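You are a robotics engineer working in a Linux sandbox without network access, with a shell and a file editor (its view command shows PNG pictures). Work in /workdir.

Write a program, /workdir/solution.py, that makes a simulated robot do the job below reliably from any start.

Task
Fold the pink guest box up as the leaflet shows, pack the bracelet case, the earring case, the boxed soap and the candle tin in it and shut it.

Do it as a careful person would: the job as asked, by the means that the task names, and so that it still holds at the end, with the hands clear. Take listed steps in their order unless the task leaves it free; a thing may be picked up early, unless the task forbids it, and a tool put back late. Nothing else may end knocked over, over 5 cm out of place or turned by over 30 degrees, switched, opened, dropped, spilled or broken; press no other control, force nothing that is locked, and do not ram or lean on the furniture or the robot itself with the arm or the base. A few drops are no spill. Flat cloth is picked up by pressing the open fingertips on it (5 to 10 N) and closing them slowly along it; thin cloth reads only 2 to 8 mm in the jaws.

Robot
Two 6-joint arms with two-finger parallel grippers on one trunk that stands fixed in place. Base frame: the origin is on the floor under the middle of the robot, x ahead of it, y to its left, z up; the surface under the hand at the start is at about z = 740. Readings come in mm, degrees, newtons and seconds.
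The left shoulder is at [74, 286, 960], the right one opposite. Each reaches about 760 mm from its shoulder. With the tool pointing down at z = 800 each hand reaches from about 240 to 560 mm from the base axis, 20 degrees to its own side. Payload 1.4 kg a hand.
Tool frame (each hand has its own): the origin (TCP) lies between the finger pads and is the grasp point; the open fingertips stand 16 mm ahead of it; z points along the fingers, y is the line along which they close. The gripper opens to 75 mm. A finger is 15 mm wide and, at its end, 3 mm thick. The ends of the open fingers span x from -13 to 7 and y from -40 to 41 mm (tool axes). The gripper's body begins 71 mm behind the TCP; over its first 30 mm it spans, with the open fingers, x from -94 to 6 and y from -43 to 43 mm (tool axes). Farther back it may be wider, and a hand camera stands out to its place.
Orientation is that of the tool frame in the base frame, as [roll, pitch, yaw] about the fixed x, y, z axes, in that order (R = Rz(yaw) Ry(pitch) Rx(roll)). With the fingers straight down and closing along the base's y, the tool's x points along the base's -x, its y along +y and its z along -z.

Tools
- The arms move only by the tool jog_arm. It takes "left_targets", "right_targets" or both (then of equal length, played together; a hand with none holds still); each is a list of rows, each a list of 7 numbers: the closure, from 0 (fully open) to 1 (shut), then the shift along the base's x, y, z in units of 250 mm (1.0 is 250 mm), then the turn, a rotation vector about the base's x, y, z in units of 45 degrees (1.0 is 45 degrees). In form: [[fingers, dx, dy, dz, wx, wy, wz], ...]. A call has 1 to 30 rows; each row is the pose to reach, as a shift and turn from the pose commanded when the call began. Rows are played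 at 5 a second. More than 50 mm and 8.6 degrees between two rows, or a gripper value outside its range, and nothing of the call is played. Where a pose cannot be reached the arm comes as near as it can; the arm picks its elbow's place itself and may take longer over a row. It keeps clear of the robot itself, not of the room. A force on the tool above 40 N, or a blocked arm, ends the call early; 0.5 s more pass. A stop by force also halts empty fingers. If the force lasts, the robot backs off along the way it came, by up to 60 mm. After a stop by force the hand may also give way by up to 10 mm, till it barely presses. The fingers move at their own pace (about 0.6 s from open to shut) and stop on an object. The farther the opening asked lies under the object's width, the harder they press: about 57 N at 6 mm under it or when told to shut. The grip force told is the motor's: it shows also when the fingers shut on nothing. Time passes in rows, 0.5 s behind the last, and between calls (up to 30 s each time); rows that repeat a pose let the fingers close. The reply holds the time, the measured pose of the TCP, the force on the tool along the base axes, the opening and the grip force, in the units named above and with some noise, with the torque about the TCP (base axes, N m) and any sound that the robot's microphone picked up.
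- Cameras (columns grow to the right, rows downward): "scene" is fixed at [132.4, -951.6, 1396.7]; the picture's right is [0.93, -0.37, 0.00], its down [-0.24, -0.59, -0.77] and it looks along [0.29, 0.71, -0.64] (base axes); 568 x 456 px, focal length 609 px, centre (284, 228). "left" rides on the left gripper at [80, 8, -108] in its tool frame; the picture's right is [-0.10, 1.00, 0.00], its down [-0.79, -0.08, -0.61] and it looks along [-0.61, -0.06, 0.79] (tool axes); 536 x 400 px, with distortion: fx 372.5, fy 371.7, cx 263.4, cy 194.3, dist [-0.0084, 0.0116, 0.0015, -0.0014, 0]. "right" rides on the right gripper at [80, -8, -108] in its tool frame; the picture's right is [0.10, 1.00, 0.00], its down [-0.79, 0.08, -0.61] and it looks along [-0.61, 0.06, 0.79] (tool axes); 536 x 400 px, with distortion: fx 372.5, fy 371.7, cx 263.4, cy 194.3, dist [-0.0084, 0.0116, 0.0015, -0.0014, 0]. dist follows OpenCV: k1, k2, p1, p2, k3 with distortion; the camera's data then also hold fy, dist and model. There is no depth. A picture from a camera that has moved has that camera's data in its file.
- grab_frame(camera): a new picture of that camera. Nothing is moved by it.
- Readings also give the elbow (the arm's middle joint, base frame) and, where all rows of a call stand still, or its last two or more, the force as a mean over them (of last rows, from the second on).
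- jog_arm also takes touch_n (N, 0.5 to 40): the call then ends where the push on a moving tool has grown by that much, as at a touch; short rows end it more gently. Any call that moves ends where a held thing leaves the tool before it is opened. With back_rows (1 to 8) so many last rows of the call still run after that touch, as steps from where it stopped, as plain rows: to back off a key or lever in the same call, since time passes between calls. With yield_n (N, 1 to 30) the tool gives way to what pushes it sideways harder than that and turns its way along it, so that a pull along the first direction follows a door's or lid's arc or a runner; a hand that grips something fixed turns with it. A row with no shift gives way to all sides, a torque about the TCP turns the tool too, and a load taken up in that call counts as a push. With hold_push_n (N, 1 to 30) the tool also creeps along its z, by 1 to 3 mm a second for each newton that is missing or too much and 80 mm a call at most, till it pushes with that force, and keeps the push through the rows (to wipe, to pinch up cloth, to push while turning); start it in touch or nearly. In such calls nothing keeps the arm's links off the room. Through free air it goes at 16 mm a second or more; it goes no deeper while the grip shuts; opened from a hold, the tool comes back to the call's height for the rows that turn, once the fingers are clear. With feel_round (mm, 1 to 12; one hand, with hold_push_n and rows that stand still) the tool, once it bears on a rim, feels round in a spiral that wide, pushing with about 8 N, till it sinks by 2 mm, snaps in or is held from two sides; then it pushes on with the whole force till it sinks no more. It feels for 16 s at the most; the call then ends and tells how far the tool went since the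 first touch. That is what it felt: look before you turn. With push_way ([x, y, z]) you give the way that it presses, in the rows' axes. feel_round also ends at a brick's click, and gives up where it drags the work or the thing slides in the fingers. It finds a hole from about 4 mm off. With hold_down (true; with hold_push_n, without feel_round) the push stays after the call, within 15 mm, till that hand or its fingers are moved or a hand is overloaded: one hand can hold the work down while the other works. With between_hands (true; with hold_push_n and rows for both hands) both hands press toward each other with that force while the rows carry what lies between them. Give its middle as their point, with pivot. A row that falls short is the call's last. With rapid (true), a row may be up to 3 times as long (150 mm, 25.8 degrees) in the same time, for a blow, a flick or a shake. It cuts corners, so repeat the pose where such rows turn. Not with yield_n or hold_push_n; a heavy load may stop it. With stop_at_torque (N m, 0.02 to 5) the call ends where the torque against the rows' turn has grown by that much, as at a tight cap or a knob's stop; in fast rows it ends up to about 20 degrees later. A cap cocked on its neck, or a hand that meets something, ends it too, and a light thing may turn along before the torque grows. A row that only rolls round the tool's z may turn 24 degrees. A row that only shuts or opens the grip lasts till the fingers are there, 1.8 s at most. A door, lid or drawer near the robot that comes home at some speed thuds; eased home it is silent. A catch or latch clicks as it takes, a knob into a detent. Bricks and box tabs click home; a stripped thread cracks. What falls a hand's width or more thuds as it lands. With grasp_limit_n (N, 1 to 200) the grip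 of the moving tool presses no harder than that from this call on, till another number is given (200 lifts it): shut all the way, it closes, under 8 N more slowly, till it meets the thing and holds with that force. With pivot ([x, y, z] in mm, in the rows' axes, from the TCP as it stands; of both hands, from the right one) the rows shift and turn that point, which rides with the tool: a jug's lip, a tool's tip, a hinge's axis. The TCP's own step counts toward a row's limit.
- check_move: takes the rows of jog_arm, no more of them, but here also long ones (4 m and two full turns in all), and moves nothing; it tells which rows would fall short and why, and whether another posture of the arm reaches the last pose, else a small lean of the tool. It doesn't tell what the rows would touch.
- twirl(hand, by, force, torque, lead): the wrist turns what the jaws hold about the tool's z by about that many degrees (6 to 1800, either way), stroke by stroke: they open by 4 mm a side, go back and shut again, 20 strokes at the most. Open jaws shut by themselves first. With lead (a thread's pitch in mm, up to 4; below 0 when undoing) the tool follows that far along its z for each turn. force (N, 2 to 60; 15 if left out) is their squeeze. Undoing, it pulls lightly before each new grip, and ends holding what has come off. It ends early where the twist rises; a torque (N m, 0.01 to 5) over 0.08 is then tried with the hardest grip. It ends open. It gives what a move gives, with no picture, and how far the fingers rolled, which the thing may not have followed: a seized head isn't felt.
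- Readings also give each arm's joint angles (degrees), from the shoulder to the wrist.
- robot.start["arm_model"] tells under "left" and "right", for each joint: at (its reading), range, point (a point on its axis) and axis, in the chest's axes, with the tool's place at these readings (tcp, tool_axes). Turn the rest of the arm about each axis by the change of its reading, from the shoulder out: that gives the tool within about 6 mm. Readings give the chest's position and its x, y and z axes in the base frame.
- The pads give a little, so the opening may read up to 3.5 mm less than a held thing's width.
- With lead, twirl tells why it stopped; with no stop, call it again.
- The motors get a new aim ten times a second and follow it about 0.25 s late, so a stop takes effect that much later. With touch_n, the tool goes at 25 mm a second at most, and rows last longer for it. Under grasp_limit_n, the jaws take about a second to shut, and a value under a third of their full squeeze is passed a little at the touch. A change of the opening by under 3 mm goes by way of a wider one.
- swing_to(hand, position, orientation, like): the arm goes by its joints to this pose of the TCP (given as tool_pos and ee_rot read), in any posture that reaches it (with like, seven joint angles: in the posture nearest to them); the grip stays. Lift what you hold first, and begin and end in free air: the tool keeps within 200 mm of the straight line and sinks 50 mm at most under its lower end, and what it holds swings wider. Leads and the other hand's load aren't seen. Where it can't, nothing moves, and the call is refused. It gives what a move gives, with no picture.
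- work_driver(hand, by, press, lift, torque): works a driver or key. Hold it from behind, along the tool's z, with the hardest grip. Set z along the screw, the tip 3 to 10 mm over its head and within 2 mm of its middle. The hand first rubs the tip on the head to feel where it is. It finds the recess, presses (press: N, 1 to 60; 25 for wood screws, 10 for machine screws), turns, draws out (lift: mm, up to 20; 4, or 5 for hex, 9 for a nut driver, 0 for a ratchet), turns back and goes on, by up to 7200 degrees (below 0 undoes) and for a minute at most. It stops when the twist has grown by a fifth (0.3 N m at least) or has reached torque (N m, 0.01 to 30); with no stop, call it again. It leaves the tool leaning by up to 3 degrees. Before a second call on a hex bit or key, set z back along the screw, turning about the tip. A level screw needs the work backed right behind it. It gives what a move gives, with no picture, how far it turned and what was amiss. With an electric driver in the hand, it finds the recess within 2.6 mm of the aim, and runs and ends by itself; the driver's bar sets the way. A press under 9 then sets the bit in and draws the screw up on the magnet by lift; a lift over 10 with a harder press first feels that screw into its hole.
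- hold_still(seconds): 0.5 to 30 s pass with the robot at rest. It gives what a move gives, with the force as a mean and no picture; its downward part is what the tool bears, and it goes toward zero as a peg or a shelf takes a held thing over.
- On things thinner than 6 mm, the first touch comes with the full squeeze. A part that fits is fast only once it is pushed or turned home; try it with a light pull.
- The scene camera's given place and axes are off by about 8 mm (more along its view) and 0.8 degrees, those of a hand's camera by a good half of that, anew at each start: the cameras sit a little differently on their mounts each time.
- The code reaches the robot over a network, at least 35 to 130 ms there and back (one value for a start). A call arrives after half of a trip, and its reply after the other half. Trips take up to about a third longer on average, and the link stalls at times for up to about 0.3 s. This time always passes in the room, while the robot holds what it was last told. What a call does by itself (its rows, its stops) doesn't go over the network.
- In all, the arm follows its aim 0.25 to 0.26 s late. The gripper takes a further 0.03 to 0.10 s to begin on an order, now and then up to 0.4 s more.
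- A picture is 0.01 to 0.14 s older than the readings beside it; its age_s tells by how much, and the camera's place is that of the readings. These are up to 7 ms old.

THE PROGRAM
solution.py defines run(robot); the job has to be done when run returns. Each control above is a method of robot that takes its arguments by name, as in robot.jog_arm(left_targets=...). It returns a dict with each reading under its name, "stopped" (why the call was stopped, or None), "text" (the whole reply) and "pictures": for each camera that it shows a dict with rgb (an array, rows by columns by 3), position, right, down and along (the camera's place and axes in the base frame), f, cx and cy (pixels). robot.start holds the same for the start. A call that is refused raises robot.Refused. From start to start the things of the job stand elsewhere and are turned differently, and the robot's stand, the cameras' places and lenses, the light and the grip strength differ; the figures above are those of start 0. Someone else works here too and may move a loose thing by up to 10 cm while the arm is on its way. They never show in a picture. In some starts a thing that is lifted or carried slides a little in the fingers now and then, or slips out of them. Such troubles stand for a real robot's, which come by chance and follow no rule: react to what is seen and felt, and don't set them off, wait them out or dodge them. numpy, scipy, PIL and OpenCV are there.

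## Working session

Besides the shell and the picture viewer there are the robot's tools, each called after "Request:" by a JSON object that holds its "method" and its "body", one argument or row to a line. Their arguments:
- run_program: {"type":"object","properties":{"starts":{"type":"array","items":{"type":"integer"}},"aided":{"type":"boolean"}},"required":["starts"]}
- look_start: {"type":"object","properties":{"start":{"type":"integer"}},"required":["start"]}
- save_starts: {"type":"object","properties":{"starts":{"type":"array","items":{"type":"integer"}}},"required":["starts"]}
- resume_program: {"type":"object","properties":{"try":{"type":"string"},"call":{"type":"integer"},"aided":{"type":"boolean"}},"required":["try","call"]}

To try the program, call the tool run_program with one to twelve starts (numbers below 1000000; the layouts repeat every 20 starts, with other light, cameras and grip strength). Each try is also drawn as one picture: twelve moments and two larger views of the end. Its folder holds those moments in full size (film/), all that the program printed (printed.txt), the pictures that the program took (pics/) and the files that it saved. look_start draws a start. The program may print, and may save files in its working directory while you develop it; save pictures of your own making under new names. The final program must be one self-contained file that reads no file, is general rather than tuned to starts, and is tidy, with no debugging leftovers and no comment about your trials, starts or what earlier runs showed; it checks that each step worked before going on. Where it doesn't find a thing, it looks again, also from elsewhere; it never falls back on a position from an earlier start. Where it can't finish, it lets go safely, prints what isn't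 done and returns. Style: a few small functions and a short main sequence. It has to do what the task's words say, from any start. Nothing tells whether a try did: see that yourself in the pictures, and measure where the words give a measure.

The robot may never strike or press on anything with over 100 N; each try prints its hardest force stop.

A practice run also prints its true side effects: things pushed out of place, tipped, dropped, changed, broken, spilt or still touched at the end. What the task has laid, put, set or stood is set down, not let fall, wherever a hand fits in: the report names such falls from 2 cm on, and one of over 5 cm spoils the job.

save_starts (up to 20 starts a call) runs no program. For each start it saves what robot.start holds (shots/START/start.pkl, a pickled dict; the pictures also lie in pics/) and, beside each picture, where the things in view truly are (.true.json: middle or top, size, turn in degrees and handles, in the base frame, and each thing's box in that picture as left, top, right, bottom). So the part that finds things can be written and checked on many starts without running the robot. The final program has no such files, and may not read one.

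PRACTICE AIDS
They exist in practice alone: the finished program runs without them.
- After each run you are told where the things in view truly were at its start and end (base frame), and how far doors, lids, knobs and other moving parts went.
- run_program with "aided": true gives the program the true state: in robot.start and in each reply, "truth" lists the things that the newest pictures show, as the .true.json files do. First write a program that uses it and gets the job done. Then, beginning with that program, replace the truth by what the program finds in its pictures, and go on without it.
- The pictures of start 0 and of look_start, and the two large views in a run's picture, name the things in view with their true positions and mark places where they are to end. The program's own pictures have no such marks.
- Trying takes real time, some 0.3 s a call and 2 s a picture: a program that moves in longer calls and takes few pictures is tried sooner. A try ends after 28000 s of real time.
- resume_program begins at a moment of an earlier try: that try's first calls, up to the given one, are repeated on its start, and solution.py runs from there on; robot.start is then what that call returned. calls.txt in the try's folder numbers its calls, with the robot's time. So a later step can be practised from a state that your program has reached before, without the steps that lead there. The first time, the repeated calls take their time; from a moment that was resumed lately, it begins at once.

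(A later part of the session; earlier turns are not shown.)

```bash
cd /workdir; cat p/e_fold.py p/f_main.py; cat w/dev.py
```

```text
# ---------------------------------------------------------------- folding

KEEPS = .58  # share of its bend that a crease keeps


def crease(box, name, along):
    """A point on a panel's crease, the level direction away from it, and the panel's length."""
    parent, at, out, outline = PANELS[name]
    R, t = box.frames()[parent]
    length = 51. if name == 'inner' else ((outline - at) @ out).max()
    return R @ (at + abs(np.cross(out, Z)) * along) + t, R @ out, length


def slope(box, name):
    return box.bend[name] + (box.bend['ridge'] + box.bend['front'] if name == 'inner' else 0)


def holds_at(box, spots, swept=FAR_OFF):
    """Ways for a hand to press the blank down, on spots given as (x, y toward the hand's own side)."""
    def holds(arm):
        aims = [Aim(box.place(x, -y * arm.sign, 0), down(yaw * arm.sign, tilt, toward * arm.sign), 0., -20 * Z)
                for (x, y), tilt, toward, yaw in product(spots, (20, 32, 44), (90, 55), (0, 50, 90))]
        return [aim for aim in aims if hand_gap(aim, swept) > 10]
    return holds


def press(robot, arm, hold):
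    loose = hold._replace(force=NONE)
    robot.fly(arm, raised(hold, hold.p[2] + 12))
    robot.move(arm, loose._replace(rows=2), hold)


def flick_aims(box, name, along, face, top):
    """One fingertip presses inside the crease, the other squeezes the edge, and the hand tilts about the first."""
    at, out, length = crease(box, name, along)
    upright = down(atan2(out[1], out[0]) + face)
    s, edge = -np.sign(upright[:, 1] @ out), length * cos(slope(box, name))
    inside = min(67 - edge, 20)

    def aim(z, tilt, width, force, rows):
        R = turn(np.cross(out, Z) * tilt) @ upright
        return Aim(at - out * inside + Z * z - R[:, 1] * s * width / 2, R, width, -force * Z,
                   s * (width / 2 - 6.5 * (tilt < 0)), rows)

    span = edge + inside
    return [aim(15, -2.5, OPEN, 0, 0), aim(0, -2.5, OPEN, 0, 3), aim(0, -2.5, OPEN, 18, 3), aim(0, -2.5, span, 18, 3),
            *[aim(0, tilt, span - tilt / 5, 18, 1) for tilt in (top * .27, top * .63, top)],
            aim(0, top * .7, span - 6, 18, 2), aim(0, 15, OPEN, 18, 3), aim(0, 5, OPEN, 0, 3)]


def lift_edge(robot, arms, name, alongs, tops=(33,)):
    """Bends a flat panel up until a finger can get at its edge."""
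    box = robot.box
    for _ in range(8):
        if slope(box, name) > 16:
            return
        at, out, length = crease(box, name, 0)
        clear(robot, np.array([at + out * (length + d) + np.cross(out, Z) * a for d in (5, 20, 32) for a in range(-35, 36, 10)]))
        plans = [(arm, flick_aims(box, name, -along * arm.sign, face * arm.sign, top))
                 for top, arm, along, face in product(tops, arms, alongs, (90, -90))]
        arm, aims, _ = robot.choose(plans, robot.things(False))
        robot.fly(arm, aims[0], 0 if norm(arm.aim.p - aims[0].p) < 35 and arm.aim.R[:, 1] @ aims[0].R[:, 1] > .8 else None)
        robot.move(arm, *aims[1:3])
        robot.shut(arm, 13, aims[3])
        arm.aim = aims[3]
        robot.play(arm, [(q, 0.) for q, _ in robot.trace(arm, aims[3], aims[4:7])], rapid=True)
        robot.wait(1.5)
        caught, arm.aim = robot.width(arm) > 32, aims[6]._replace(width=robot.width(arm))
        tell(robot, 'held', arm)
        robot.move(arm, aims[7]._replace(width=min(OPEN, arm.aim.width + 4)), *aims[8:])
        box.bend[name] = 24. if caught else 7.
        see(robot, arm, name)
    raise Failed(f'the {name} would not come up')


def push_aim(at, out, length, angle, R, finger, deep, force, width=OPEN):
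    """A fingertip, `finger` mm from the hand's middle along `out`, pushes a panel that stands at an angle."""
    along, normal = out * cos(angle) + Z * sin(angle), Z * cos(angle) - out * sin(angle)
    on_face = np.clip((angle - 70) / 40, 0, 1)
    point = (length * along - deep * Z) * (1 - on_face) + ((length - 10) * along - CARD / 2 * normal) * on_face
    s = np.sign(R[:, 1] @ out)
    return Aim(at - Z * CARD / 2 + point - R[:, 1] * s * finger, R, width,
               force * normal - np.interp(angle, [0, 30, 70, 100], [7, 5, 2, 0]) * along, s * finger, 1)


def sweep_aims(box, name, along, face, top):
    """The pad of the outer finger pushes a raised panel over, and eases it back."""
    at, out, length = crease(box, name, along)
    R, first = down(atan2(out[1], out[0]) + face), box.bend[name]

    def aim(angle, share=1.):
        shove = np.interp(angle, [138, 155], [0, 13]) if 'side' in name else 0
        pushing = push_aim(at, out, length, angle, R, OPEN / 2, 12, 1 + angle / 26 + shove)
        return pushing._replace(force=pushing.force * share)

    start = aim(first, 0)
    return ([start._replace(p=start.p + out * 8), start, aim(first)._replace(rows=3)]
            + [aim(a) for a in (*np.arange(5, 60, 5), *np.linspace(62, top - 14, int(top / 7) - 10),
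                                *np.linspace(top - 10, top, 4)) if a > first]
            + [aim(top * (1 + share) / 2, share) for share in np.linspace(1, 0, 8)])


def fold_over(robot, name, alongs, spots, top):
    """Folds a flat panel far over and holds it there, so that it springs back to upright."""
    box, arms = robot.box, (robot.right, robot.left)
    lift_edge(robot, arms, name, alongs)
    for _ in range(4):
        if box.bend[name] > top * KEEPS - 6:
            return
        plans = [(arm, sweep_aims(box, name, -along * arm.sign, face * arm.sign, top))
                 for arm, along, face in product(arms, alongs, (90, -90))]
        swept = np.vstack([box.rims(family(name), **{name: bend}) for bend in (90, (90 + top) / 2, top)])
        arm, aims, hold = robot.choose(plans, robot.things(False), holds_at(box, spots, swept))
        robot.park(robot.other(arm))
        robot.fly(arm, aims[0])
        press(robot, robot.other(arm), hold)
        robot.move(arm, *aims[1:-7])
        tell(robot, 'top', arm)
        robot.wait(4)
        robot.move(arm, *aims[-7:])
        box.bend[name] = top * KEEPS
        robot.park(robot.other(arm))
        see(robot, arm, name)
    raise Failed(f'the {name} would not stay up')


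def ear_aims(box, name, face, first, top):
    """The jaws pinch an ear from above, turn it far in and bring it back to square."""
    side, end = np.sign(PANELS[name][1][:2])

    def aim(angle, width=0.):
        spin = side * end * angle
        return Aim(box.place(side * 87, end * 88, 34) + turn(Z * spin) @ box.way(0, end * 42, 0),
                   down(box.yaw + face + spin), width, rows=1)

    now = box.bend[name]
    start = aim(now + first, 45.)._replace(p=aim(now).p + box.way(side * 4, 0, 0))
    return ([start] + [aim(a) for a in np.linspace(now + first, top, int((top - now - first) / 7.4) + 2)]
            + [aim(a) for a in np.linspace(top, top * KEEPS, 10)[1:]])


def fold_ears(robot, arm, end, spots, top):
    box, other = robot.box, robot.other(arm)
    robot.park(other)
    for name in (f'far {end} ear', f'near {end} ear'):
        for _ in range(4):
            if box.bend[name] > top * KEEPS - 10:
                break
            plans = [(arm, ear_aims(box, name, face, first, top)) for first, face in product(range(0, 70, 8), (90, -90))]
            try:
                _, aims, hold = robot.choose(plans, holds=None if other.aim.force.any() else holds_at(box, spots), least=9)
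            except Failed:
                robot.park(other)
                _, aims, hold = robot.choose(plans, holds=holds_at(box, spots))
            if hold:
                robot.fly(arm, raised(aims[0], 90))
                press(robot, other, hold)
            robot.fly(arm, aims[0])
            robot.shut(arm, 20, aims[1]._replace(rows=4))
            robot.move(arm, *aims[2:-9])
            tell(robot, 'top', arm)
            robot.wait(3.5)
            robot.move(arm, *aims[-9:], aims[-1]._replace(width=24.), aims[-1]._replace(width=24.))
            box.bend[name] = top * KEEPS
            see(robot, arm, name)
        else:
            raise Failed(f'the {name} would not stay in')
    robot.park(arm)
    robot.park(other)


def bring(robot, areas, least=-90, most=100):
    """Slides the box by a standing side into one of some areas (x and y ranges for the arms).

    It ends between least and most mm ahead of the middle of the board."""
    box, (B, t) = robot.box, robot.right.to_world()
    for _ in range(3):
        here, board = robot.in_base(robot.right)[:2], -t @ B[:, 0]
        ranges = [(vec(max(x0, board + least), y0), vec(min(x1, board + most), y1)) for x0, x1, y0, y1 in areas]
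        if any(((low - 4 < here) & (here < high + 4)).all() for low, high in ranges):
            return
        goals = [np.clip(vec(board, here[1]), low + 2, np.maximum(low, high - 2)) for low, high in ranges if low[0] < high[0] + 8]
        shift = B[:, :2] @ (min(goals, key=lambda goal: norm((goal - (board, here[1])) * (1, 1.5))) - here) * (1, 1, 0)
        note('bring', here, shift)
        clear(robot, np.vstack([box.rims() + shift * k for k in np.linspace(.2, 1, 8)]))
        plans = [(arm, [Aim(box.place(x, y, 28) + d, down(box.yaw + face), 36.) for d in (NONE, shift)])
                 for arm, y, (name, x), face in product((robot.right, robot.left), (-55, -20, 20),
                                                        (('far side', 88), ('near side', -88)), (90, -90)) if box.bend[name] > 60]
        arm, (start, end), _ = robot.choose(plans)
        robot.fly(arm, start)
        robot.shut(arm, 20)
        robot.move(arm, end._replace(width=0.), end._replace(width=0., rows=1), end._replace(rows=2), pace=8)
        box.at = box.at + shift
        see(robot, arm)
    raise Failed('the box could not be slid into reach')


def roll_aims(box, x, face):
    """One fingertip rolls the inner wall up and over while the other stands the front wall up; then they squeeze."""
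    out, first, hinge = box.way(0, 1, 0), slope(box, 'inner'), box.place(x, 91.6, 0)
    # bend of the front wall and of the roll, tilt and opening of the hand, force on the inner and on the front wall
    stages = np.array([(0, first, 0, 0, .6, 0), (6, 36, 3, 0, 1, 0), (14, 48, 12, 0, 1.3, 0), (24, 58, 25, 0, 1.7, 0),
                       (35, 66, 38, 25, 2.5, 0), (50, 66, 44, 58, 2, 0), (68, 60, 44, 57, 1.2, 1.2),
                       (81, 58, 44, 56, 1, 2), (82, 80, 30, 54, 2, 1), (83, 105, 8, 52, 4, 1),
                       (85, 132, 0, 42, 5, 3), (88, 160, 0, 24, 5, 5)])
    aims = []
    for k in np.arange(0, len(stages) - .9, 1 / 3):
        wall, roll, tilt, width, inner, front = (np.interp(k, range(len(stages)), column) for column in stages.T)
        roll, R = max(roll, first), down(box.yaw + face, tilt, box.yaw - 90)
        ridge = hinge + 53 * (out * cos(wall) + Z * sin(wall)) + 6.7 * (out * cos(wall + roll / 2) + Z * sin(wall + roll / 2))
        aim = push_aim(ridge, out, 52, wall + roll, R, -width / 2 - np.interp(k, [0, 8, 10], [4, 2, 0]), 10, inner, width)
        aims.append(aim._replace(force=aim.force * (.6 if k < 4 else 1) + front * (Z * cos(wall) - out * sin(wall))))
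    start = aims[0]._replace(force=NONE)
    return [start._replace(p=start.p + out * 8), start, aims[0]._replace(rows=2)] + aims


def lock_front(robot, arm):
    """Squeezes the double wall at its foot and drags the tabs down into their slots."""
    box, R = robot.box, arm.aim.R
    x = (arm.aim.p - box.at) @ box.way(1, 0, 0)
    deep, grip = Aim(box.place(x, 79, 0), R, 32., -20 * Z, rows=6), Aim(box.place(x, 88, 11), R, 0., rows=4)
    robot.move(arm, deep, deep._replace(rows=1), deep._replace(p=deep.p + Z * 11, force=NONE, rows=4))
    clicks = robot.clicks
    for _ in range(3):
        robot.shut(arm, 200, grip, grip)
        tell(robot, 'shut', arm)
        robot.shut(arm, 7, grip, grip, grip._replace(p=box.place(x, 88, 2), force=-22 * Z, rows=7))
        tell(robot, 'down', arm)
        robot.shut(arm, 7, grip._replace(p=box.place(x, 88, 4)))
        if robot.clicks >= clicks + 2:
            return True
        robot.shut(arm, 5, grip._replace(force=10 * Z))
    return False


def fold_front(robot):
    box, arm = robot.box, robot.left
    lift_edge(robot, (arm, robot.right), 'inner', (-8, 8), (42, 37, 33))
    plans = [(arm, roll_aims(box, x, face)) for x, face in product((-15, 10), (0, 180))]
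    _, aims, hold = robot.choose(plans, robot.things(False), holds_at(box, [(-15, 55), (-15, 40), (-15, 70)]))
    robot.park(robot.right)
    robot.fly(arm, aims[0])
    press(robot, robot.right, hold)
    robot.move(arm, *aims[1:])
    tell(robot, 'rolled', arm)
    locked = lock_front(robot, arm)
    robot.move(arm, arm.aim._replace(width=OPEN, rows=4))
    box.bend.update(front=90., ridge=82., inner=98.)
    ridge = Aim(box.place(0, 86, 54), down(box.yaw - 90), 0.)
    robot.park(robot.right)
    press(robot, arm, ridge._replace(force=-25 * Z))
    robot.move(arm, ridge._replace(rows=4))
    box.bend.update(ridge=90., inner=90.)
    see(robot, arm, 'front', 'ridge', 'inner')
    if not locked:
        raise Failed('the front wall did not lock')


def raise_aims(box, side, lean):
    """The jaws pinch a wing lightly, as a pivot, and swing the lid up until the back wall stands."""
    def aim(k, width=0.):
        R = down(box.yaw + 90, lean * (2 * k - 1), box.yaw - 90)
        return Aim(box.point('lid', side * 82.2, -255, 34, back=88 * k, lid=-6 * k) + R[:, 2] * 12, R, width)

    return [aim(0, 36.)] + [aim(k) for k in np.linspace(0, 1, 13)]


def raise_lid(robot):
    box, arm = robot.box, robot.right
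    plans = [(arm, raise_aims(box, side, lean)) for lean, side in product((15, 8), (1, -1))]
    _, aims, hold = robot.choose(plans, holds=holds_at(box, [(0, 20), (0, 50)]))
    robot.fly(arm, aims[0])
    press(robot, robot.left, hold)
    robot.shut(arm, 12)
    robot.move(arm, *aims[2:-1], aims[-1]._replace(force=box.way(0, 2, 0)))
    tell(robot, 'up', arm)
    robot.wait(3.5)
    robot.move(arm, *aims[-2:6:-1], aims[7]._replace(width=30., rows=5))
    tell(robot, 'rest', arm)
    box.bend.update(back=32., lid=0.)
    robot.park(robot.left)
    see(robot, arm, 'back', 'lid')
def lid_aim(box, slope, press=0.):
    """The closed fingertips come under the end of the lid, slide toward its hinge and push it over."""
    lid = np.interp(slope, [50, 70, 88, 102, 124, 180], [0, 8, 14, 20, 34, 90])
    reach = np.interp(slope, [62, 86, 135, 157], [150, 55, 55, 90])
    R = down(box.yaw, np.interp(slope, [86, 120], [48, 40]), box.yaw + 90)
    under = box.point('lid', 0, -318, -7, back=slope - lid, lid=lid) + R[:, 2] * 25
    on_face = box.point('lid', 0, -145 - reach, -5, back=slope - lid, lid=lid)
    share = np.clip((slope - 50) / 12, 0, 1)
    force = np.interp(slope, [45, 90, 135, 157], [0, 1.5, 3, 2]) + press
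    return Aim(under + (on_face - under) * share, R, 0., box.way(0, sin(slope), cos(slope)) * force)


def shut_lid(robot):
    """The right hand pushes the lid over; the left one holds the box and then guides the flap in."""
    box, left, right = robot.box, robot.left, robot.right
    first = box.bend['back'] + box.bend['lid']

    def guide(y, z, force=NONE, lean=22):
        return Aim(box.place(0, y, z), down(box.yaw, lean, box.yaw - 90), 0., force)

    start = lid_aim(box, first - 6)._replace(force=NONE)
    robot.park(left)
    robot.fly(right, start._replace(p=start.p - box.way(0, 45, -15)))
    press(robot, left, guide(88, 54, -14 * Z, 32))
    robot.move(right, start, *[lid_aim(box, a) for a in np.arange(first, 90, 6)])
    tell(robot, 'up', right)
    robot.move(right, *[lid_aim(box, a) for a in np.arange(92, 153, 6) if a > first], pace=7)
    tell(robot, 'over', right); snap(robot, 'left')
    robot.move(left, guide(88, 54, lean=32), guide(88, 66, lean=30), guide(77, 65, box.way(0, -3, 0)), pace=6)
    tell(robot, 'guide', left); snap(robot, 'left')
    robot.move(right, lid_aim(box, 160, 2), lid_aim(box, 166, 6), lid_aim(box, 170, 11), pace=4)
    tell(robot, 'tuck', right); snap(robot, 'left')
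    robot.move(left, guide(104, 70))
    robot.move(right, lid_aim(box, 180, 12), pace=5)
    tell(robot, 'lid', right)
    robot.move(left, guide(104, 95), guide(68, 95), guide(68, 56), guide(68, 56, -14 * Z))
    tell(robot, 'shut', left)
    robot.wait(4)
    robot.move(right, lid_aim(box, 178, -2), raised(lid_aim(box, 180), 120))
    robot.move(left, guide(68, 56), guide(68, 120))
    box.bend.update(back=90., lid=90.)
    robot.park(right)
    see(robot, left, 'back', 'lid')


# ---------------------------------------------------------------- the job

# Areas (x from, to, y from, to) for the middle of the box, within which the arms reach it well.
FRONT = [(338, 352, -130, 60), (338, 382, -90, 60), (338, 405, -45, 60), (338, 420, -10, 60)]
NEAR = [(378, *area[1:]) for area in FRONT[1:]]


def fold_sides(robot):
    near_first = robot.in_base(robot.right)[0] > 385
    for k, name in enumerate(('near side', 'far side') if near_first else ('far side', 'near side')):
        if k:
            bring(robot, FRONT if near_first else NEAR)
        fold_over(robot, name, (66, 75, 50, 20, -10), [(0, 82), (20, 82), (0, 110), (20, 125), (55, 95)], 155)


def fold_all_ears(robot):
    bring(robot, FRONT)
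    fold_ears(robot, robot.right, 'back', [(0, 82), (0, 110)], 158)
    lift_edge(robot, (robot.left, robot.right), 'inner', (-8, 8), (42, 37, 33))
    bring(robot, FRONT)
    fold_ears(robot, robot.left, 'front', [(-15, 55), (-15, 120)], 140)


def fold_wings(robot):
    spots = [(0, -50), (0, -25), (0, 0)]
    wings = [('far wing', 336, -90, 58), ('near wing', 378, -75, 100)]
    for name, nearest, least, most in wings[::1 if robot.box.at[0] < 58 else -1]:
        bring(robot, [(nearest, 420, -40, 60)], least, most)
        fold_over(robot, name, (0, 20, -20), spots, 160)
    bring(robot, [(380, 420, -40, 60)])
    fold_over(robot, 'flap', (0, 20, -20), spots, 115)


def job(robot):
    find_items(robot, robot.items)
    for step in (fold_sides, fold_all_ears, fold_front, fold_wings, raise_lid):
        step(robot)
        keep(robot, step.__name__)
    for item in robot.items:
        pack(robot, item)
    keep(robot, 'packed')
    see(robot, robot.left)
    shut_lid(robot)
    for arm in (robot.left, robot.right):
        robot.park(arm)
"""development harness: the parts in p/, with truth in place of sight"""
import os,sys,pickle,glob,traceback
sys.path.insert(0,'/workdir/w')
for f in sorted(glob.glob('/workdir/p/*.py')): exec(compile(open(f).read(),f,'exec'))
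np.set_printoptions(precision=1,suppress=True,linewidth=200)
LOG=open('log.txt','a') if 'runs' in os.getcwd() else sys.stdout
def note(*a): print(*a,file=LOG,flush=True)
NAMES={'right side':'near side','left side':'far side','right front ear':'near front ear','left front ear':'far front ear','right back ear':'near back ear','left back ear':'far back ear','front wall':'front','wall top':'ridge','inner wall':'inner','back wall':'back','lid':'lid','right lid wing':'near wing','left lid wing':'far wing','lid flap':'flap'}
AB={'near side':'Sn','far side':'Sf','near front ear':'Efn','far front ear':'Eff','near back ear':'Ebn','far back ear':'Ebf','front':'F','ridge':'T','inner':'I','back':'B','lid':'L','near wing':'Wn','far wing':'Wf','flap':'P'}
MEM={}; CALLS=[0]; TAG=['']; DRY='/tmp' in os.getcwd()
class Spy:
    def __init__(s,r): s.r=r; s.start=r.start; s.Refused=r.Refused; s.fresh=set(); s.keep(r.start)
    def keep(s,o):
        if o.get('truth'): MEM.update({t['name']:t for t in o['truth']}); s.fresh={t['name'] for t in o['truth']}
        extra=[l for l in o.get('text','').split('\n') if l and not l.startswith(('t:','left_','right_','chest','left joints','right joints'))]
        if extra and o is not s.start and not o.get('pictures'): note('   !',CALLS[0],extra)
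        return o
    def __getattr__(s,k):
        def f(**kw):
            CALLS[0]+=1; return s.keep(getattr(s.r,k)(**kw))
        return f
def box_truth(M,base,fresh=None):
    B,c=base; t=M['pink guest box']; at=B.T@(vec(*t['centre'])-c); yaw=(t['yaw']-atan2(B[1,0],B[0,0]))%360-180
    return at,yaw,t['tilt'],{v:M['pink guest box '+k]['now'] for k,v in NAMES.items() if 'pink guest box '+k in (M if fresh is None else fresh)}
def item_truth(M,base,name):
    B,c=base; t=M[name]; return B.T@(vec(*t['centre'])-c),turn(Z*(t['yaw']-atan2(B[1,0],B[0,0]))),t['tilt']
def true_box(robot): return box_truth(MEM,robot.true_base,robot.link.fresh)
SHOWN={}
def tell(robot,tag='',arm=None):
    if DRY or 'pink guest box' not in MEM: return
    at,yaw,tilt,b=true_box(robot); s=''
    if arm: n=robot.now(arm); s=f"| {arm.name[0]} {n.p} off {n.p-arm.aim.p} w {n.width:.0f}"
    new={k:v for k,v in b.items() if abs(v-SHOWN.get(k,0))>1.5}; SHOWN.update(new)
    note(CALLS[0],tag,at[:2].round(0),f'{yaw:.0f}',tilt or '',' '.join(f'{AB[k]}={v:.0f}' for k,v in new.items()),s)
def true_item(robot,it):
    if it.name not in MEM: return False
    if DRY and it.at is not None: return True
    at,R,tilt=item_truth(MEM,robot.true_base,it.name)
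    if it.at is not None and it.name not in robot.link.fresh: note('   unseen',it.name); return True
    if it.at is not None:
        step=1 if it.round else 90 if it.size[0]==it.size[1] else 180; d=(heading(R)-heading(it.R)+step/2)%step-step/2; R=turn(Z*(heading(it.R)+d))
    if it.at is None or norm(at-it.at)>2.5: note('   ',it.name,(at-robot.box.at)@turn(Z*robot.box.yaw),round(heading(R)),tilt,'' if it.at is None else at-it.at)
    it.at,it.R=at,R; return True
def fit_item(robot,it,views): return true_item(robot,it)
def spot_items(robot,views,items):
    for it in items: true_item(robot,it)
def true_fit_box(robot,views,names):
    if DRY: return
    at,yaw,tilt,b=true_box(robot); robot.box.at=at*[1,1,0]; robot.box.yaw=yaw; robot.box.bend.update(b); tell(robot,'see '+','.join(names))
def snap(robot,cam='scene'):
    if not DRY: robot.link.grab_frame(camera=cam)
def keep(robot,tag='end'):
    note('KEPT',tag,CALLS[0],robot.reading['t'])
    if not DRY: pickle.dump((CALLS[0],dict(MEM),robot.box.__dict__,[i.__dict__ for i in robot.items],getattr(robot,'true_base',None),[{**a.__dict__,'aim':tuple(a.aim)} for a in (robot.left,robot.right)]),open(f'state_{tag}.pkl','wb'))
def restore(link,run,tag):
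    link=Spy(link)
    if 'left_tool_pos' not in link.start: link.start=link.hold_still(seconds=.5)
    robot=Robot(link)
    n,m,b,items,robot.true_base,arms=pickle.load(open(glob.glob(f'/workdir/runs/{run}*/state_{tag}.pkl')[0],'rb')); CALLS[0]=n; robot.box.__dict__.update(b)
    for k,v in m.items(): MEM.setdefault(k,v)
    for a,d in zip((robot.left,robot.right),arms): a.__dict__.update(d); a.aim=Aim(*a.aim)
    for a,d in zip(robot.items,items): a.at,a.R=d['at'],d['R']
    return robot
def record(robot,arm,view):
    if DRY: return
    e=dict(call=CALLS[0],arm=arm.name,tag=TAG[0],p=view.p,R=view.R,q=view.q,travel=arm.travel,free=np.packbits(view.free>0),pic={k:v for k,v in view.picture.items() if k!='rgb'},png=cv2.imencode('.png',view.picture['rgb'])[1],
      truth={k:MEM[k] for k in MEM},fresh=set(robot.link.fresh),true_base=getattr(robot,'true_base',None),box=(robot.box.at.copy(),robot.box.yaw,dict(robot.box.bend)),items=[(i.at,i.R) for i in robot.items],hand=tuple(robot.now(arm)))
    pickle.dump(e,open('views.pkl','ab'))
def load(run):
    out=[]; f=open(glob.glob(f'/workdir/runs/{run}/views.pkl')[0],'rb')
    while True:
        try: out.append(pickle.load(f))
        except EOFError: return out
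def view_of(e):
    v=View({**e['pic'],'rgb':cv2.imdecode(e['png'],1)},e['p'],e['R']); v.free=np.unpackbits(e['free'])[:v.free.size].reshape(v.free.shape).astype(np.float32); return v
def set_true_base(r):
    c=vec(*MEM['pink guest box']['centre']); c[2]=752; a=[]
    for n,y in [('lid',-144.7),('lid flap',-318),('front wall',91.6),('inner wall',151.3),('wall top',144.6)]:
        if 'pink guest box '+n in MEM: a.append((y,MEM['pink guest box '+n]['pivot'][0]-c[0]))
    a=np.array(a); yaw=np.degrees(-(a[:,0]@a[:,1])/(a[:,0]@a[:,0])); r.true_base=turn(Z*yaw),c; note('TRUE base',c,round(yaw,1))
def begin(link):
    r=Robot(Spy(link)); TAG[0]='find'; find_blank(r)
    if MEM: set_true_base(r)
    TAG[0]='cal'
    for arm in (r.left,r.right): r.park(arm)
    for arm in (r.left,r.right): calibrate(r,arm); r.park(arm)
    keep(r,'calibrated'); return r
```

```bash
cd /workdir; for f in ti tb dry show feas; do echo "#### $f"; cat w/$f.py; done; ls runs | tail -20; ls runs/045_start17; du -sh runs
```

```text
#### ti
"""test item vision: ti.py RUN..."""
import sys,time; sys.path.insert(0,'/workdir/w')
from dev import *
import dev
from mont import mont
def draw(v,it,at,R,col=(0,255,0),im=None):
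    if im is None: im=v.picture['rgb'].copy(); im[v.free<.5]//=2
    flat,al,one,two,w=item_edges(it); eye=R.T@(v.p-at); f=np.maximum(one@eye-(flat*one).sum(1),two@eye-(flat*two).sum(1))>0
    for p in v.project(flat[f]@R.T+at): cv2.circle(im,tuple(np.round(p).astype(int)),1,col,-1)
    return im
def dyaw(it,R,R0):
    step=1e-3 if it.round else 90 if it.size[0]==it.size[1] else 180; return (heading(R)-heading(R0)+step/2)%step-step/2
def views_of(E,ks):
    card={}
    for a in ('left','right'):
        vs=[view_of(e) for e in E[:26] if e['arm']==a and e['tag']=='cal'][:4]
        card[a]=np.median(np.vstack([v.tone[v.votes*v.free>.9][:,1:] for v in vs]),0)
    for k in ks:
        v=view_of(E[k]); v.card=card[E[k]['arm']]; yield v
if __name__=='__main__':
  ims=[]
  for run in sys.argv[2:]:
    E=load(run)
    if sys.argv[1]=='s':
        ks=[k for k,e in enumerate(E[:33]) if e['tag']=='survey']; vs=list(views_of(E,ks)); e=E[ks[-1]]
        for it in things_to_pack():
            t0=time.time(); use=[v for v,k in zip(vs,ks) if (E[k]['arm']=='right')==it.round]
            F=spot_item(it,use,(-220,260,-680,-300) if it.round else (-260,300,150,600))
            at,R,tilt=item_truth(e['truth'],e['true_base'],it.name); f=F[0]; other=[round(g[0],2) for g in F if norm(g[2]-at)>15][:1]
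            print(run[4:],it.name[:5],f'{f[0]:.2f} {f[1]:.1f}',other,f[2]-at,f'yaw {dyaw(it,f[3],R):.1f} tilt {np.degrees(np.arccos(f[3][2,2])):.0f}/{tilt}',f'{time.time()-t0:.1f}s')
    else:
        ks=[k for k,e in enumerate(E) if e['tag'].startswith(('pick','held','put'))]
        for k,v in zip(ks,views_of(E,ks)):
            e=E[k]; j,it=[(j,i) for j,i in enumerate(things_to_pack()) if i.name in e['tag']][0]; it.at,it.R=e['items'][j]; it.at=it.at+vec(4,-3,1); it.R=turn(Z*3)@it.R
            at,R,tilt=item_truth(e['truth'],e['true_base'],it.name)
            a,r,sh,si=refine_item(it,[v],it.at,it.R,vec(8,8,3,3,3,6))
            print(run[4:],k,e['tag'][:10],f'{sh:.2f} {si:.2f}',a-at,f'yaw {dyaw(it,r,R):.1f} tilt {np.degrees(np.arccos(r[2,2])):.0f}/{tilt}'); ims.append(draw(v,it,a,r)[:300,100:440])
  if ims: mont(ims,cols=6,scale=.9)
#### tb
"""test fit_box on recorded views: tb.py RUN [index]"""
import sys,time; sys.path.insert(0,'/workdir/w')
from dev import *
from mont import mont
def draw(v,box,ims):
    im=v.picture['rgb'].copy(); im[v.free<.5]//=2; im=cv2.resize(im,None,fx=2,fy=2,interpolation=cv2.INTER_CUBIC)
    e=box_edges(box,v.p)[2]; vo=edge_votes(v,box,PANELS)
    for p,o in zip(v.project(e[0]),vo): cv2.circle(im,tuple(np.round(p*2+.5).astype(int)),2,(0,255,0) if o>0 else (255,0,0) if o<0 else (0,0,255),-1)
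    ims.append(im)
if __name__=='__main__':
  E=load(sys.argv[1]); only=set(map(int,sys.argv[2:])); ims=[]
  for k,e in enumerate(E):
    if not e['tag'].startswith('see 0') or (only and k not in only): continue
    n=1
    while k+n<len(E) and E[k+n]['tag'].startswith(f'see {n}'): n+=1
    es=E[k:k+n]; names=[n for n in e['tag'][6:].split(',') if n]
    if names and 'side' in names[0] and len(names)==1: names=family(names[0])
    if 'ridge' in names: names=['front']
    box=Box(); box.at,box.yaw,b=e['box']; box.bend.update(b); views=[view_of(x) for x in es]; t0=time.time()
    if box.bend['front']<45: box.bend['inner']+=box.bend['ridge']; box.bend['ridge']=0
    q,sd=fit_box(box,views,names)
    at,yaw,tilt,tb=box_truth(es[-1]['truth'],e['true_base'],set().union(*(x['fresh'] for x in es)))
    if 'inner' in tb and tb.get('front',0)<45: tb['inner']+=tb.get('ridge',0)
    print(k,f'q {q:.2f} d',(box.at-at)[:2],f'{box.yaw-yaw:.1f} sd',sd[:3].round(2).tolist(),' '.join(f'{AB[n]} {box.bend[n]:.0f}/{tb.get(n,np.nan):.0f}({s:.1f})' for n,s in zip(names,sd[3:])),f'{time.time()-t0:.1f}s')
    if only:
        for v in views: draw(v,box,ims)
  if ims: mont(ims,cols=2,scale=.8)
#### dry
"""kinematic dry run: python3 w/dry.py START..."""
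import sys,os,time; os.makedirs('/tmp/dry',exist_ok=True); os.chdir('/tmp/dry'); sys.path.insert(0,'/workdir/w')
from dev import *
import dev,lay,kin
class Fake:
    class Refused(Exception): pass
    def __init__(s,n):
        s.start=pickle.load(open(f'/workdir/shots/{n}/start.pkl','rb')); s.start['truth']=list(lay.truth(n).values())
        s.r={**s.start,'text':'','stopped':None,'t':0}; s.cmd={h:kin.pose(s.r,h) for h in kin.SIGN}; s.bot=None
    def set(s,h,p,R,q):
        s.cmd[h]=(p,R); s.r=dict(s.r); s.r[h+'_tool_pos']=list(p); s.r[h+'_ee_rot']=list(Rotation.from_matrix(R).as_euler('xyz',degrees=True)); s.r[h+'_joint angles']=list(np.insert(q,2,0))
    def swing_to(s,hand,position,orientation,like): s.set(hand,vec(*position),Rotation.from_euler('xyz',orientation,degrees=True).as_matrix(),np.delete(like,2)); return s.r
    def jog_arm(s,left_targets=None,right_targets=None,rapid=False,**kw):
        for h,rows in (('left',left_targets),('right',right_targets)):
            if not rows: continue
            p0,R0=s.cmd[h]; arm=getattr(s.bot,h); other=s.bot.other(arm); worst=np.full(4,999.); things=s.bot.things(); fn=[f.name for f in traceback.extract_stack() if '/p/' in f.filename]
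            for i,w in enumerate(rows):
                p=p0+np.array(w[1:4])*250; R=turn(np.array(w[4:])*45)@R0; q,e=arm.angles(p,R); e=min(e,(q-LOWEST).min(),(HIGHEST-q).min())
                b=np.array([[arm.balls(q,75*(1-w[0]))]*2]); tp,tR=arm.tool(q)
                hg=hand_gap(Aim(tp+tR@TIP,tR,75*(1-w[0])),things) if 'fly' in fn and 2<i<len(rows)-3 else 99
                worst=np.minimum(worst,[e,arm.room(b),arm_gap(b,s.bot.lying(other)),hg]) if 'fly' in fn else np.minimum(worst,[e,99,arm_gap(b,s.bot.lying(other)),99])
            if worst[0]<-1 or worst[1:3].min()<-3 or worst[3]<-1: print('TIGHT',fn[1:-1],h,worst.round(0))
            q2=arm.solve(arm.aim._replace(force=NONE))[1] if arm.aim.force.any() else q; s.set(h,*arm.pose(q2),q2); s.cmd[h]=(p,R); s.r[h+'_width']=max(75*(1-w[0]),s.item if w[0]==1 and ('pick_up' in fn or 'put_down' in fn) else 0); s.r['t']+=len(rows)/5+.6; s.r['text']='click click' if 'lock_front' in fn else ''
        return s.r
    def hold_still(s,seconds): s.r['t']+=seconds; return {**s.r,'left_width':45,'right_width':45}
def take(robot,arm): robot.link.r.r['t']+=2
dev.take=take
pu=dev.pick_up
def pick_up(robot,arm,item,pick):
    robot.link.r.item=item.size[1]; print('  pick',item.name,arm.name,item.at,round(heading(pick.R@down())),round(np.degrees(np.arccos(-pick.R[2,2]))),pick.width); return pu(robot,arm,item,pick)
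dev.pick_up=pick_up
dev.note=lambda *a: a[0][:3] in('   ','KEP') or print(' ',*a,[f.name for f in traceback.extract_stack() if '/p/' in f.filename][1:-1] if a[0]=='room' else '')
for n in map(int,sys.argv[1:]):
    MEM.clear(); f=Fake(n); r=Robot(Spy(f)); f.bot=r; t=MEM['pink guest box']; c=vec(*t['centre'][:2],752); r.true_base=turn(Z*(t['yaw']%360-180)),c; print('START',n,c[:2]); t0=time.time()
    for a in (r.left,r.right): a.base=r.true_base; a.errors=np.zeros(24); r.settle(a); r.swing(a,r.rest(a))
    try: job(r); print('  ok',round(f.r['t']),round(time.time()-t0))
    except Failed as e: print('  FAILED',e,[f.name for f in traceback.extract_tb(e.__traceback__)])
#### show
"""show.py RUN[,RUN] TAGREGEX [cols scale max]"""
import sys,re; sys.path.insert(0,'/workdir/w')
from dev import *
from mont import mont
ims=[];labs=[]
for run in sys.argv[1].split(','):
    for k,e in enumerate(load(run)):
        if re.search(sys.argv[2],e['tag']): ims.append(cv2.imdecode(e['png'],1)); labs.append(f"{run[4:]} {k} {e['arm'][0]} {e['tag']}")
a=sys.argv[3:]+[5,.7,25][len(sys.argv)-3:]
mont(ims[:int(a[2])],cols=int(a[0]),scale=float(a[1]),labels=labs)
#### feas
import sys,os; os.makedirs('/tmp/runs',exist_ok=True); os.chdir('/tmp/runs'); sys.path.insert(0,'/workdir/w')
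from dev import *
import dev
class Lk:
    start=pickle.load(open('/workdir/shots/17/start.pkl','rb'))
def bot(x,y,leaf=500,**bend):
    """box at base (x,y); leaflet as if the blank began at base x=leaf"""
    r=Robot(Lk)
    for a in (r.left,r.right):
        a.base=np.eye(3),vec(leaf,y,752); a.aim=Aim(vec(np.clip(x-60,290,380)-leaf,-250*a.sign,130),down()); a.q=a.solve(a.aim)[1]
    r.box.at=vec(x-leaf,0,0); r.box.bend.update({k.replace('_',' '):v for k,v in bend.items()}); return r
last=[0]
def nt(*a): last[0]=a[-1]
dev.note=nt
def room(r,plans,things=None,holds=None,**k):
    try: r.choose(plans,things,holds,**k)
    except Failed: pass
    return max(last[0],-99)
UP={k:90 for k in PANELS if 'side' in k or k[-3:]=='ear' or k in('front','ridge','inner')}
SIDES={'far side':90,'near side':90}
def table(title,fs,xs=range(280,501,20),ys=(45,0,-50,-100,-150,-195),**bend):
    print(title,list(xs))
    for y in ys: print(f'{y:5d}',' | '.join(' '.join(f'{f(bot(x,y,**bend)):3.0f}' for x in xs) for f in fs),flush=True)
def flick(name,al,arm,top=33): return lambda r:room(r,[(getattr(r,arm),flick_aims(r.box,name,-a*getattr(r,arm).sign,f,top)) for a,f in product(al,(90,-90))],r.things(PANELS))
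def sweep(name,al,arm,sp,top): return lambda r:room(r,[(getattr(r,arm),sweep_aims(r.box,name,-a*getattr(r,arm).sign,f,top)) for a,f in product(al,(90,-90))],r.things(PANELS),holds_at(r.box,sp))
def ear(name,arm,sp,top): return lambda r:room(r,[(getattr(r,arm),ear_aims(r.box,name,f,fi,top)) for fi,f in product(range(0,70,8),(90,-90))],None,holds_at(r.box,sp))
if __name__=='__main__':
  if sys.argv[1]=='0':
    for name in ('far side','near side'):
        table(name+' flick R|L',[flick(name,(66,75,50),a) for a in('right','left')])
        table(name+' sweep R|L',[sweep(name,(66,75,50),a,[(0,82),(30,82),(0,110)],155) for a in('right','left')],**{name:20})
  if sys.argv[1]=='1':
    xs=range(340,461,20)
    table('back ears far|near',[ear(n+' back ear','right',[(0,82),(0,110)],158) for n in('far','near')],xs,**SIDES)
    table('front ears far|near',[ear(n+' front ear','left',[(-15,55),(-15,120)],140) for n in('far','near')],xs,**SIDES)
    table('inner flick|roll',[flick('inner',(-8,8),'left',42),lambda r:room(r,[(r.left,roll_aims(r.box,x,f)) for x,f in product((-15,10),(0,180))],r.things(PANELS),holds_at(r.box,[(-15,55),(-15,40),(-15,70)]))],xs,**SIDES,inner=10)
    sp=[(0,-50),(0,-25),(0,0)]
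    for name in ('far wing','near wing','flap'):
        table(name+' flick|sweep',[flick(name,(0,20,-20),'right'),sweep(name,(0,20,-20),'right',sp,160 if 'w' in name else 115)],xs,**UP,**{name:12})
    table('raise',[lambda r:room(r,[(r.right,raise_aims(r.box,f,l)) for l,f in product((15,8),(1,-1))],None,holds_at(r.box,[(0,20),(0,50)]))],xs,**UP,flap=70,far_wing=90,near_wing=90)
033_start17
034_start17
035_start17
036_start17
037_start17
038_start17
039_start17
040_start17
041_start17
042_start17
043_start17
044_start0
044_start11
044_start2
045_start0
045_start11
045_start17
045_start19
045_start2
045_start8
calls.txt
film
film.png
log.txt
pics
printed.txt
solution.py
state_calibrated.pkl
state_fold_all_ears.pkl
state_fold_front.pkl
state_fold_sides.pkl
state_fold_wings.pkl
state_packed.pkl
state_raise_lid.pkl
views.pkl
583M	runs
```

```bash
cd /workdir; cat runs/045_start17/log.txt | cut -c1-220
```

```text
   offset [-0.3  0.2 -0.2 -0.1 -0.2  0.1]
   offset [-0.2  0.3 -0.2 -0.1 -0.2  0.1]
   offset [-0.1  0.1  0.  -0.1 -0.3 -0.2]
   offset [-0.1 -0.   0.   0.  -0.3 -0.1]
blank 1.9840622755028736 [344. -20.   0.] 0.0
TRUE base [348. -28. 752.] -0.0
left 11 [ 3.32  9.36  3.38  0.09 -0.88  0.08 -0.03  0.28  0.46  0.63 -0.61 -0.83 -3.29 -0.26 -4.93 -0.31  0.11  0.02  0.    0.02 -0.02  0.44  0.87  0.  ] [0.7 1.  1.5 2.  1.6 1.8 1.9 0.7 0.6 1.2 0.6]
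right 11 [ 6.89  9.51 -0.25 -0.65 -0.56 -0.11  0.    0.19  0.25  1.86  0.98 -0.62 -2.3  -5.55  0.44 -0.36 -0.2   0.09  0.    0.01  0.01  0.57  0.66  0.  ] [0.7 0.6 0.3 0.4 1.1 1.  1.2 0.9 0.8 0.6 0.6]
KEPT calibrated 59 75.0
    bracelet case [130. 368.   8.] 69 0 
    earring case [-70. 465.   1.] -94 0 
    boxed soap [-138.  208.    8.] 60 0 
    candle tin [  18. -529.    1.] 57 0 
76 held [ 1. -1.] 0  Sf=10 | r [ 74.6 -67.6  -1.8] off [-23.6  -1.6 -18.3] w 0
81 see far side [ 1. -1.] 0   
86 held [-7.  0.] 0  Sf=42 | r [ 97.6 -66.8  11.7] off [-0.9  0.2 -4.7] w 49
91 see far side [-8.  0.] 0  Sf=20 
96 top [-8.  0.] 0  Sf=147 Eff=-27 Ebf=-27 | r [  2.6 -68.1  16.1] off [ 0.3 -2.1 -2.1] w 75
103 see far side [-9.  0.] 0  Eff=-37 Ebf=-37 
bring [328.1 -29.5] [51.9 -0.1  0. ]
110 see  [39.  2.] 0   
115 held [37.  2.] 0  Sn=6 Sf=89 | l [-44.1  73.3   0.1] off [ 15.1  -3.7 -16.4] w 0
120 see near side [37.  2.] 0   
125 held [41.  1.] 0  Sn=19 | l [-54.9  73.4   4.9] off [  5.9  -3.6 -11.6] w 19
130 see near side [41.  1.] 0   
135 held [45.  0.] -1  Sn=54 | l [-59.8  75.2  12.9] off [-3.  -0.8 -3.6] w 47
140 see near side [45.  0.] -1   
145 top [46.  0.] -1  Sn=147 Efn=-27 Ebn=-27 | r [ 32.6 -64.8  20.4] off [-1.   1.1  2.2] w 75
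152 see near side [46.  0.] -1  Sn=91 Efn=-37 Ebn=-37 
KEPT fold_sides 152 246.7
158 top [46.  0.] -1  Ebf=157 | r [115.7 -49.6  33.4] off [-0.7  0.7 -0.6] w 2
164 see far back ear [46.  0.] -1  Ebf=90 
167 top [46.  0.] -1  Ebn=156 | r [-24.6 -50.2  33.3] off [ 1.5 -2.4 -0.7] w 3
173 see near back ear [46.  0.] -1  Ebn=90 
180 held [46.  1.] -1  Sf=80 T=2 | l [ 47.5 141.1  -0.1] off [  6.8 -16.1 -19.9] w 0
185 see inner [46.  1.] -1   
190 held [46. -3.] -1  T=30 I=20 | l [ 38.6 160.5  17.7] off [-2.1  2.4 -1.5] w 52
195 see inner [46. -4.] -1  T=10 I=5 
200 held [46. -7.] -1  T=41 I=21 | l [ 39.  155.7  17.3] off [-1.7  4.1 -0. ] w 51
205 see inner [46. -7.] -1  T=16 I=6 
211 top [46. -7.] -1  Sf=91 Eff=139 | l [105.6  48.4  33.8] off [-1.4  0.7 -0.2] w 2
217 see far front ear [46. -7.] -1  Eff=79 
room left -15.87
224 top [46. -7.] -1  Efn=139 | l [-13.5  50.6  36. ] off [-0.5  0.8  2. ] w 2
230 see near front ear [46. -7.] -1  Efn=80 
KEPT fold_all_ears 232 412.8
237 rolled [45. -7.] -1  Efn=90 Eff=90 F=89 T=97 I=50 | l [31.6 72.7 28.4] off [-0.8 -2.3 13.9] w 26
239 shut [45. -7.] -1  T=72 I=108 | l [31.7 80.1  5.1] off [-0.8 -1.2 -5.9] w 9
   ! 240 ['heard: click, click']
240 down [45. -7.] -1  T=82 I=99 | l [32.3 80.7 -1. ] off [-0.2 -0.5 -3. ] w 9
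250 see front,ridge,inner [45. -7.] -1  T=90 I=90 
KEPT fold_front 250 455.9
255 held [46. -8.] -1  Wf=10 | r [ 102.6 -255.3   -1. ] off [-25.   -1.8 -17. ] w 0
260 see far wing [47. -8.] -1   
265 held [42. -4.] -3  Wf=39 | r [ 126.5 -253.1    9.9] off [-3.   1.4 -6. ] w 41
270 see far wing [42. -5.] -3   
275 top [42. -5.] -3  Wf=165 | r [  41.8 -250.8    8.7] off [ 0.9 -0.5 -3.2] w 75
282 see far wing [42. -5.] -3  Wf=96 
287 held [40. -5.] -3  Wn=5 | r [ -37.3 -221.7   -0. ] off [ 19.3   3.5 -16.2] w 0
292 see near wing [40. -5.] -3   
297 held [40. -4.] -3  Wn=21 | r [ -44.  -222.1    2.5] off [ 14.5   3.1 -13.4] w 10
302 see near wing [40. -4.] -3   
306 top [40. -5.] -3  Wn=165 | r [  15.6 -249.8   10.1] off [ 0.1 -1.7 -1.9] w 75
313 see near wing [40. -5.] -3  Wn=96 
318 held [40. -6.] -3  P=11 | r [  25.9 -309.8    1.2] off [  2.8  17.7 -15.1] w 0
323 see flap [40. -6.] -3   
328 held [42.  6.] -3  P=40 | r [  24.4 -329.3   12.6] off [ 1.3 -1.1 -3.8] w 41
333 see flap [42.  6.] -3  P=20 
337 top [42.  6.] -3  P=122 | r [  28.  -256.6   31.6] off [-0.1  3.6 -0.7] w 75
344 see flap [42.  6.] -3  P=70 
KEPT fold_wings 344 644.4
349 up [41.  6.] -3  L=-2 Wn=90 | r [-44.5 -74.9 151.6] off [ -0.4 -10.   -2.2] w 3
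351 rest [41.  6.] -3   | r [ -50.7 -176.9  122.5] off [-0.7  2.3 -0. ] w 31
356 see back,lid [41.  6.] -3  B=29 
KEPT raise_lid 356 677.1
   home [0. 0. 0.] [ 0.6  0.9 -4.5]
360 at [41.  6.] -3   | l [129.8 367.2   7.9] off [-0.2 -0.8  4.4] w 64
361 shut [41.  6.] -3   | l [129.5 367.5   6.6] off [-0.5 -0.5  3.1] w 39
   seat [-0.7 -0.3 -1.4] [ 1.1 -1.  -1.6]
   home [0.8 1.  0. ] [ 0.7  0.3 -3.7]
366 down [41.  6.] -3   | l [39.9 11.2  9.6] off [-3.2  1.2  0.2] w 39
   home [2.6 1.5 0. ] [-0.1 -0.7 -0.4]
376 at [41.  6.] -3   | l [-68.1 467.   -0.8] off [-0.7  0.4  2.7] w 70
377 shut [41.  6.] -3   | l [-69.1 465.8  -2.7] off [-1.8 -0.7  0.8] w 0
    earring case [-35.3 462.8   1. ] -94 0 [100.   5.   0.]
   home [ 3.4 -1.6  0. ] [-0.  -0.3 -1.6]
392 at [41.  6.] -3   | l [ 32.6 470.8  -0.4] off [-0.8  2.4  3.1] w 70
393 shut [41.  6.] -3   | l [ 31.3 469.8  -1.9] off [-2.1  1.3  1.6] w 45
   seat [ 0.7  0.2 -3.2] [ 0.1 -1.4 -2.2]
   home [0. 0. 0.] [ 0.7 -0.6 -3.3]
397 down [41.  6.] -3   | l [ -0.2 -37.7  10.6] off [-4.   4.  -0.3] w 45
room left 3.12
   home [2.1 1.7 0. ] [ 0.9  0.3 -1.8]
405 at [41.  6.] -3   | l [-138.   207.7    5.6] off [-2.2 -2.1  2.1] w 75
406 shut [41.  6.] -3   | l [-138.9  208.6    4.9] off [-3.  -1.1  1.4] w 64
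   seat [-0.4 -0.1 -3.2] [ 0.1  1.2 -2.1]
   home [0. 0. 0.] [ 0.4 -0.9 -2.9]
410 down [41.  6.] -3   | l [41.8 53.9 10.8] off [-0.6 -1.4  1.9] w 64
    boxed soap [-1.6 49.  11. ] -3 0 [-1.   1.4 -1.9]
   home [-1.4  0.4  0. ] [ 1.  -0.4 -1.1]
419 at [41.  6.] -3   | r [  17.2 -528.1   -1.6] off [0.6 0.5 1.9] w 75
420 shut [41.  6.] -3   | r [  16.7 -527.8   -3. ] off [0.2 0.8 0.5] w 53
    candle tin [ 31.8 -52.4 104. ] 87 0 [-3.7  0.5  3.5]
   seat [ 0.3 -1.7 -3.9] [-0.1  1.9 -7.5]
   home [ 0.5 -1.3  0. ] [-0.3  0.1 -0.9]
425 down [41.  6.] -3   | r [ 69.9 -49.    4.8] off [-2.7  0.1 -0.7] w 53
KEPT packed 428 789.7
432 see  [41.  6.] -3   
437 up [41.  6.] -3  B=79 L=5 | r [  36.5 -104.3  108.1] off [1.4 0.7 3.4] w 0
438 over [41.  6.] -3  B=90 L=63 | r [ 37.2 -23.2  85.3] off [-2.7 -8.6 -8.1] w 0
440 guide [41.  6.] -3  P=98 | l [42.4 80.9 64.7] off [-2.6 -2.  -0.3] w 1
442 tuck [42. 13.] -3  L=78 P=111 | r [39.1 -9.  66.5] off [ -1.7 -11.7  -4.3] w 0
445 lid [42. 13.] -3  L=92 P=89 | r [37.  -9.1 48.5] off [ -3.9 -13.7  -6.7] w 0
446 shut [42. 13.] -3   | l [41.  81.8 47.4] off [-3.5  7.9 -8.6] w 0
454 see back,lid [42. 13.] -3  B=88 L=94 
```

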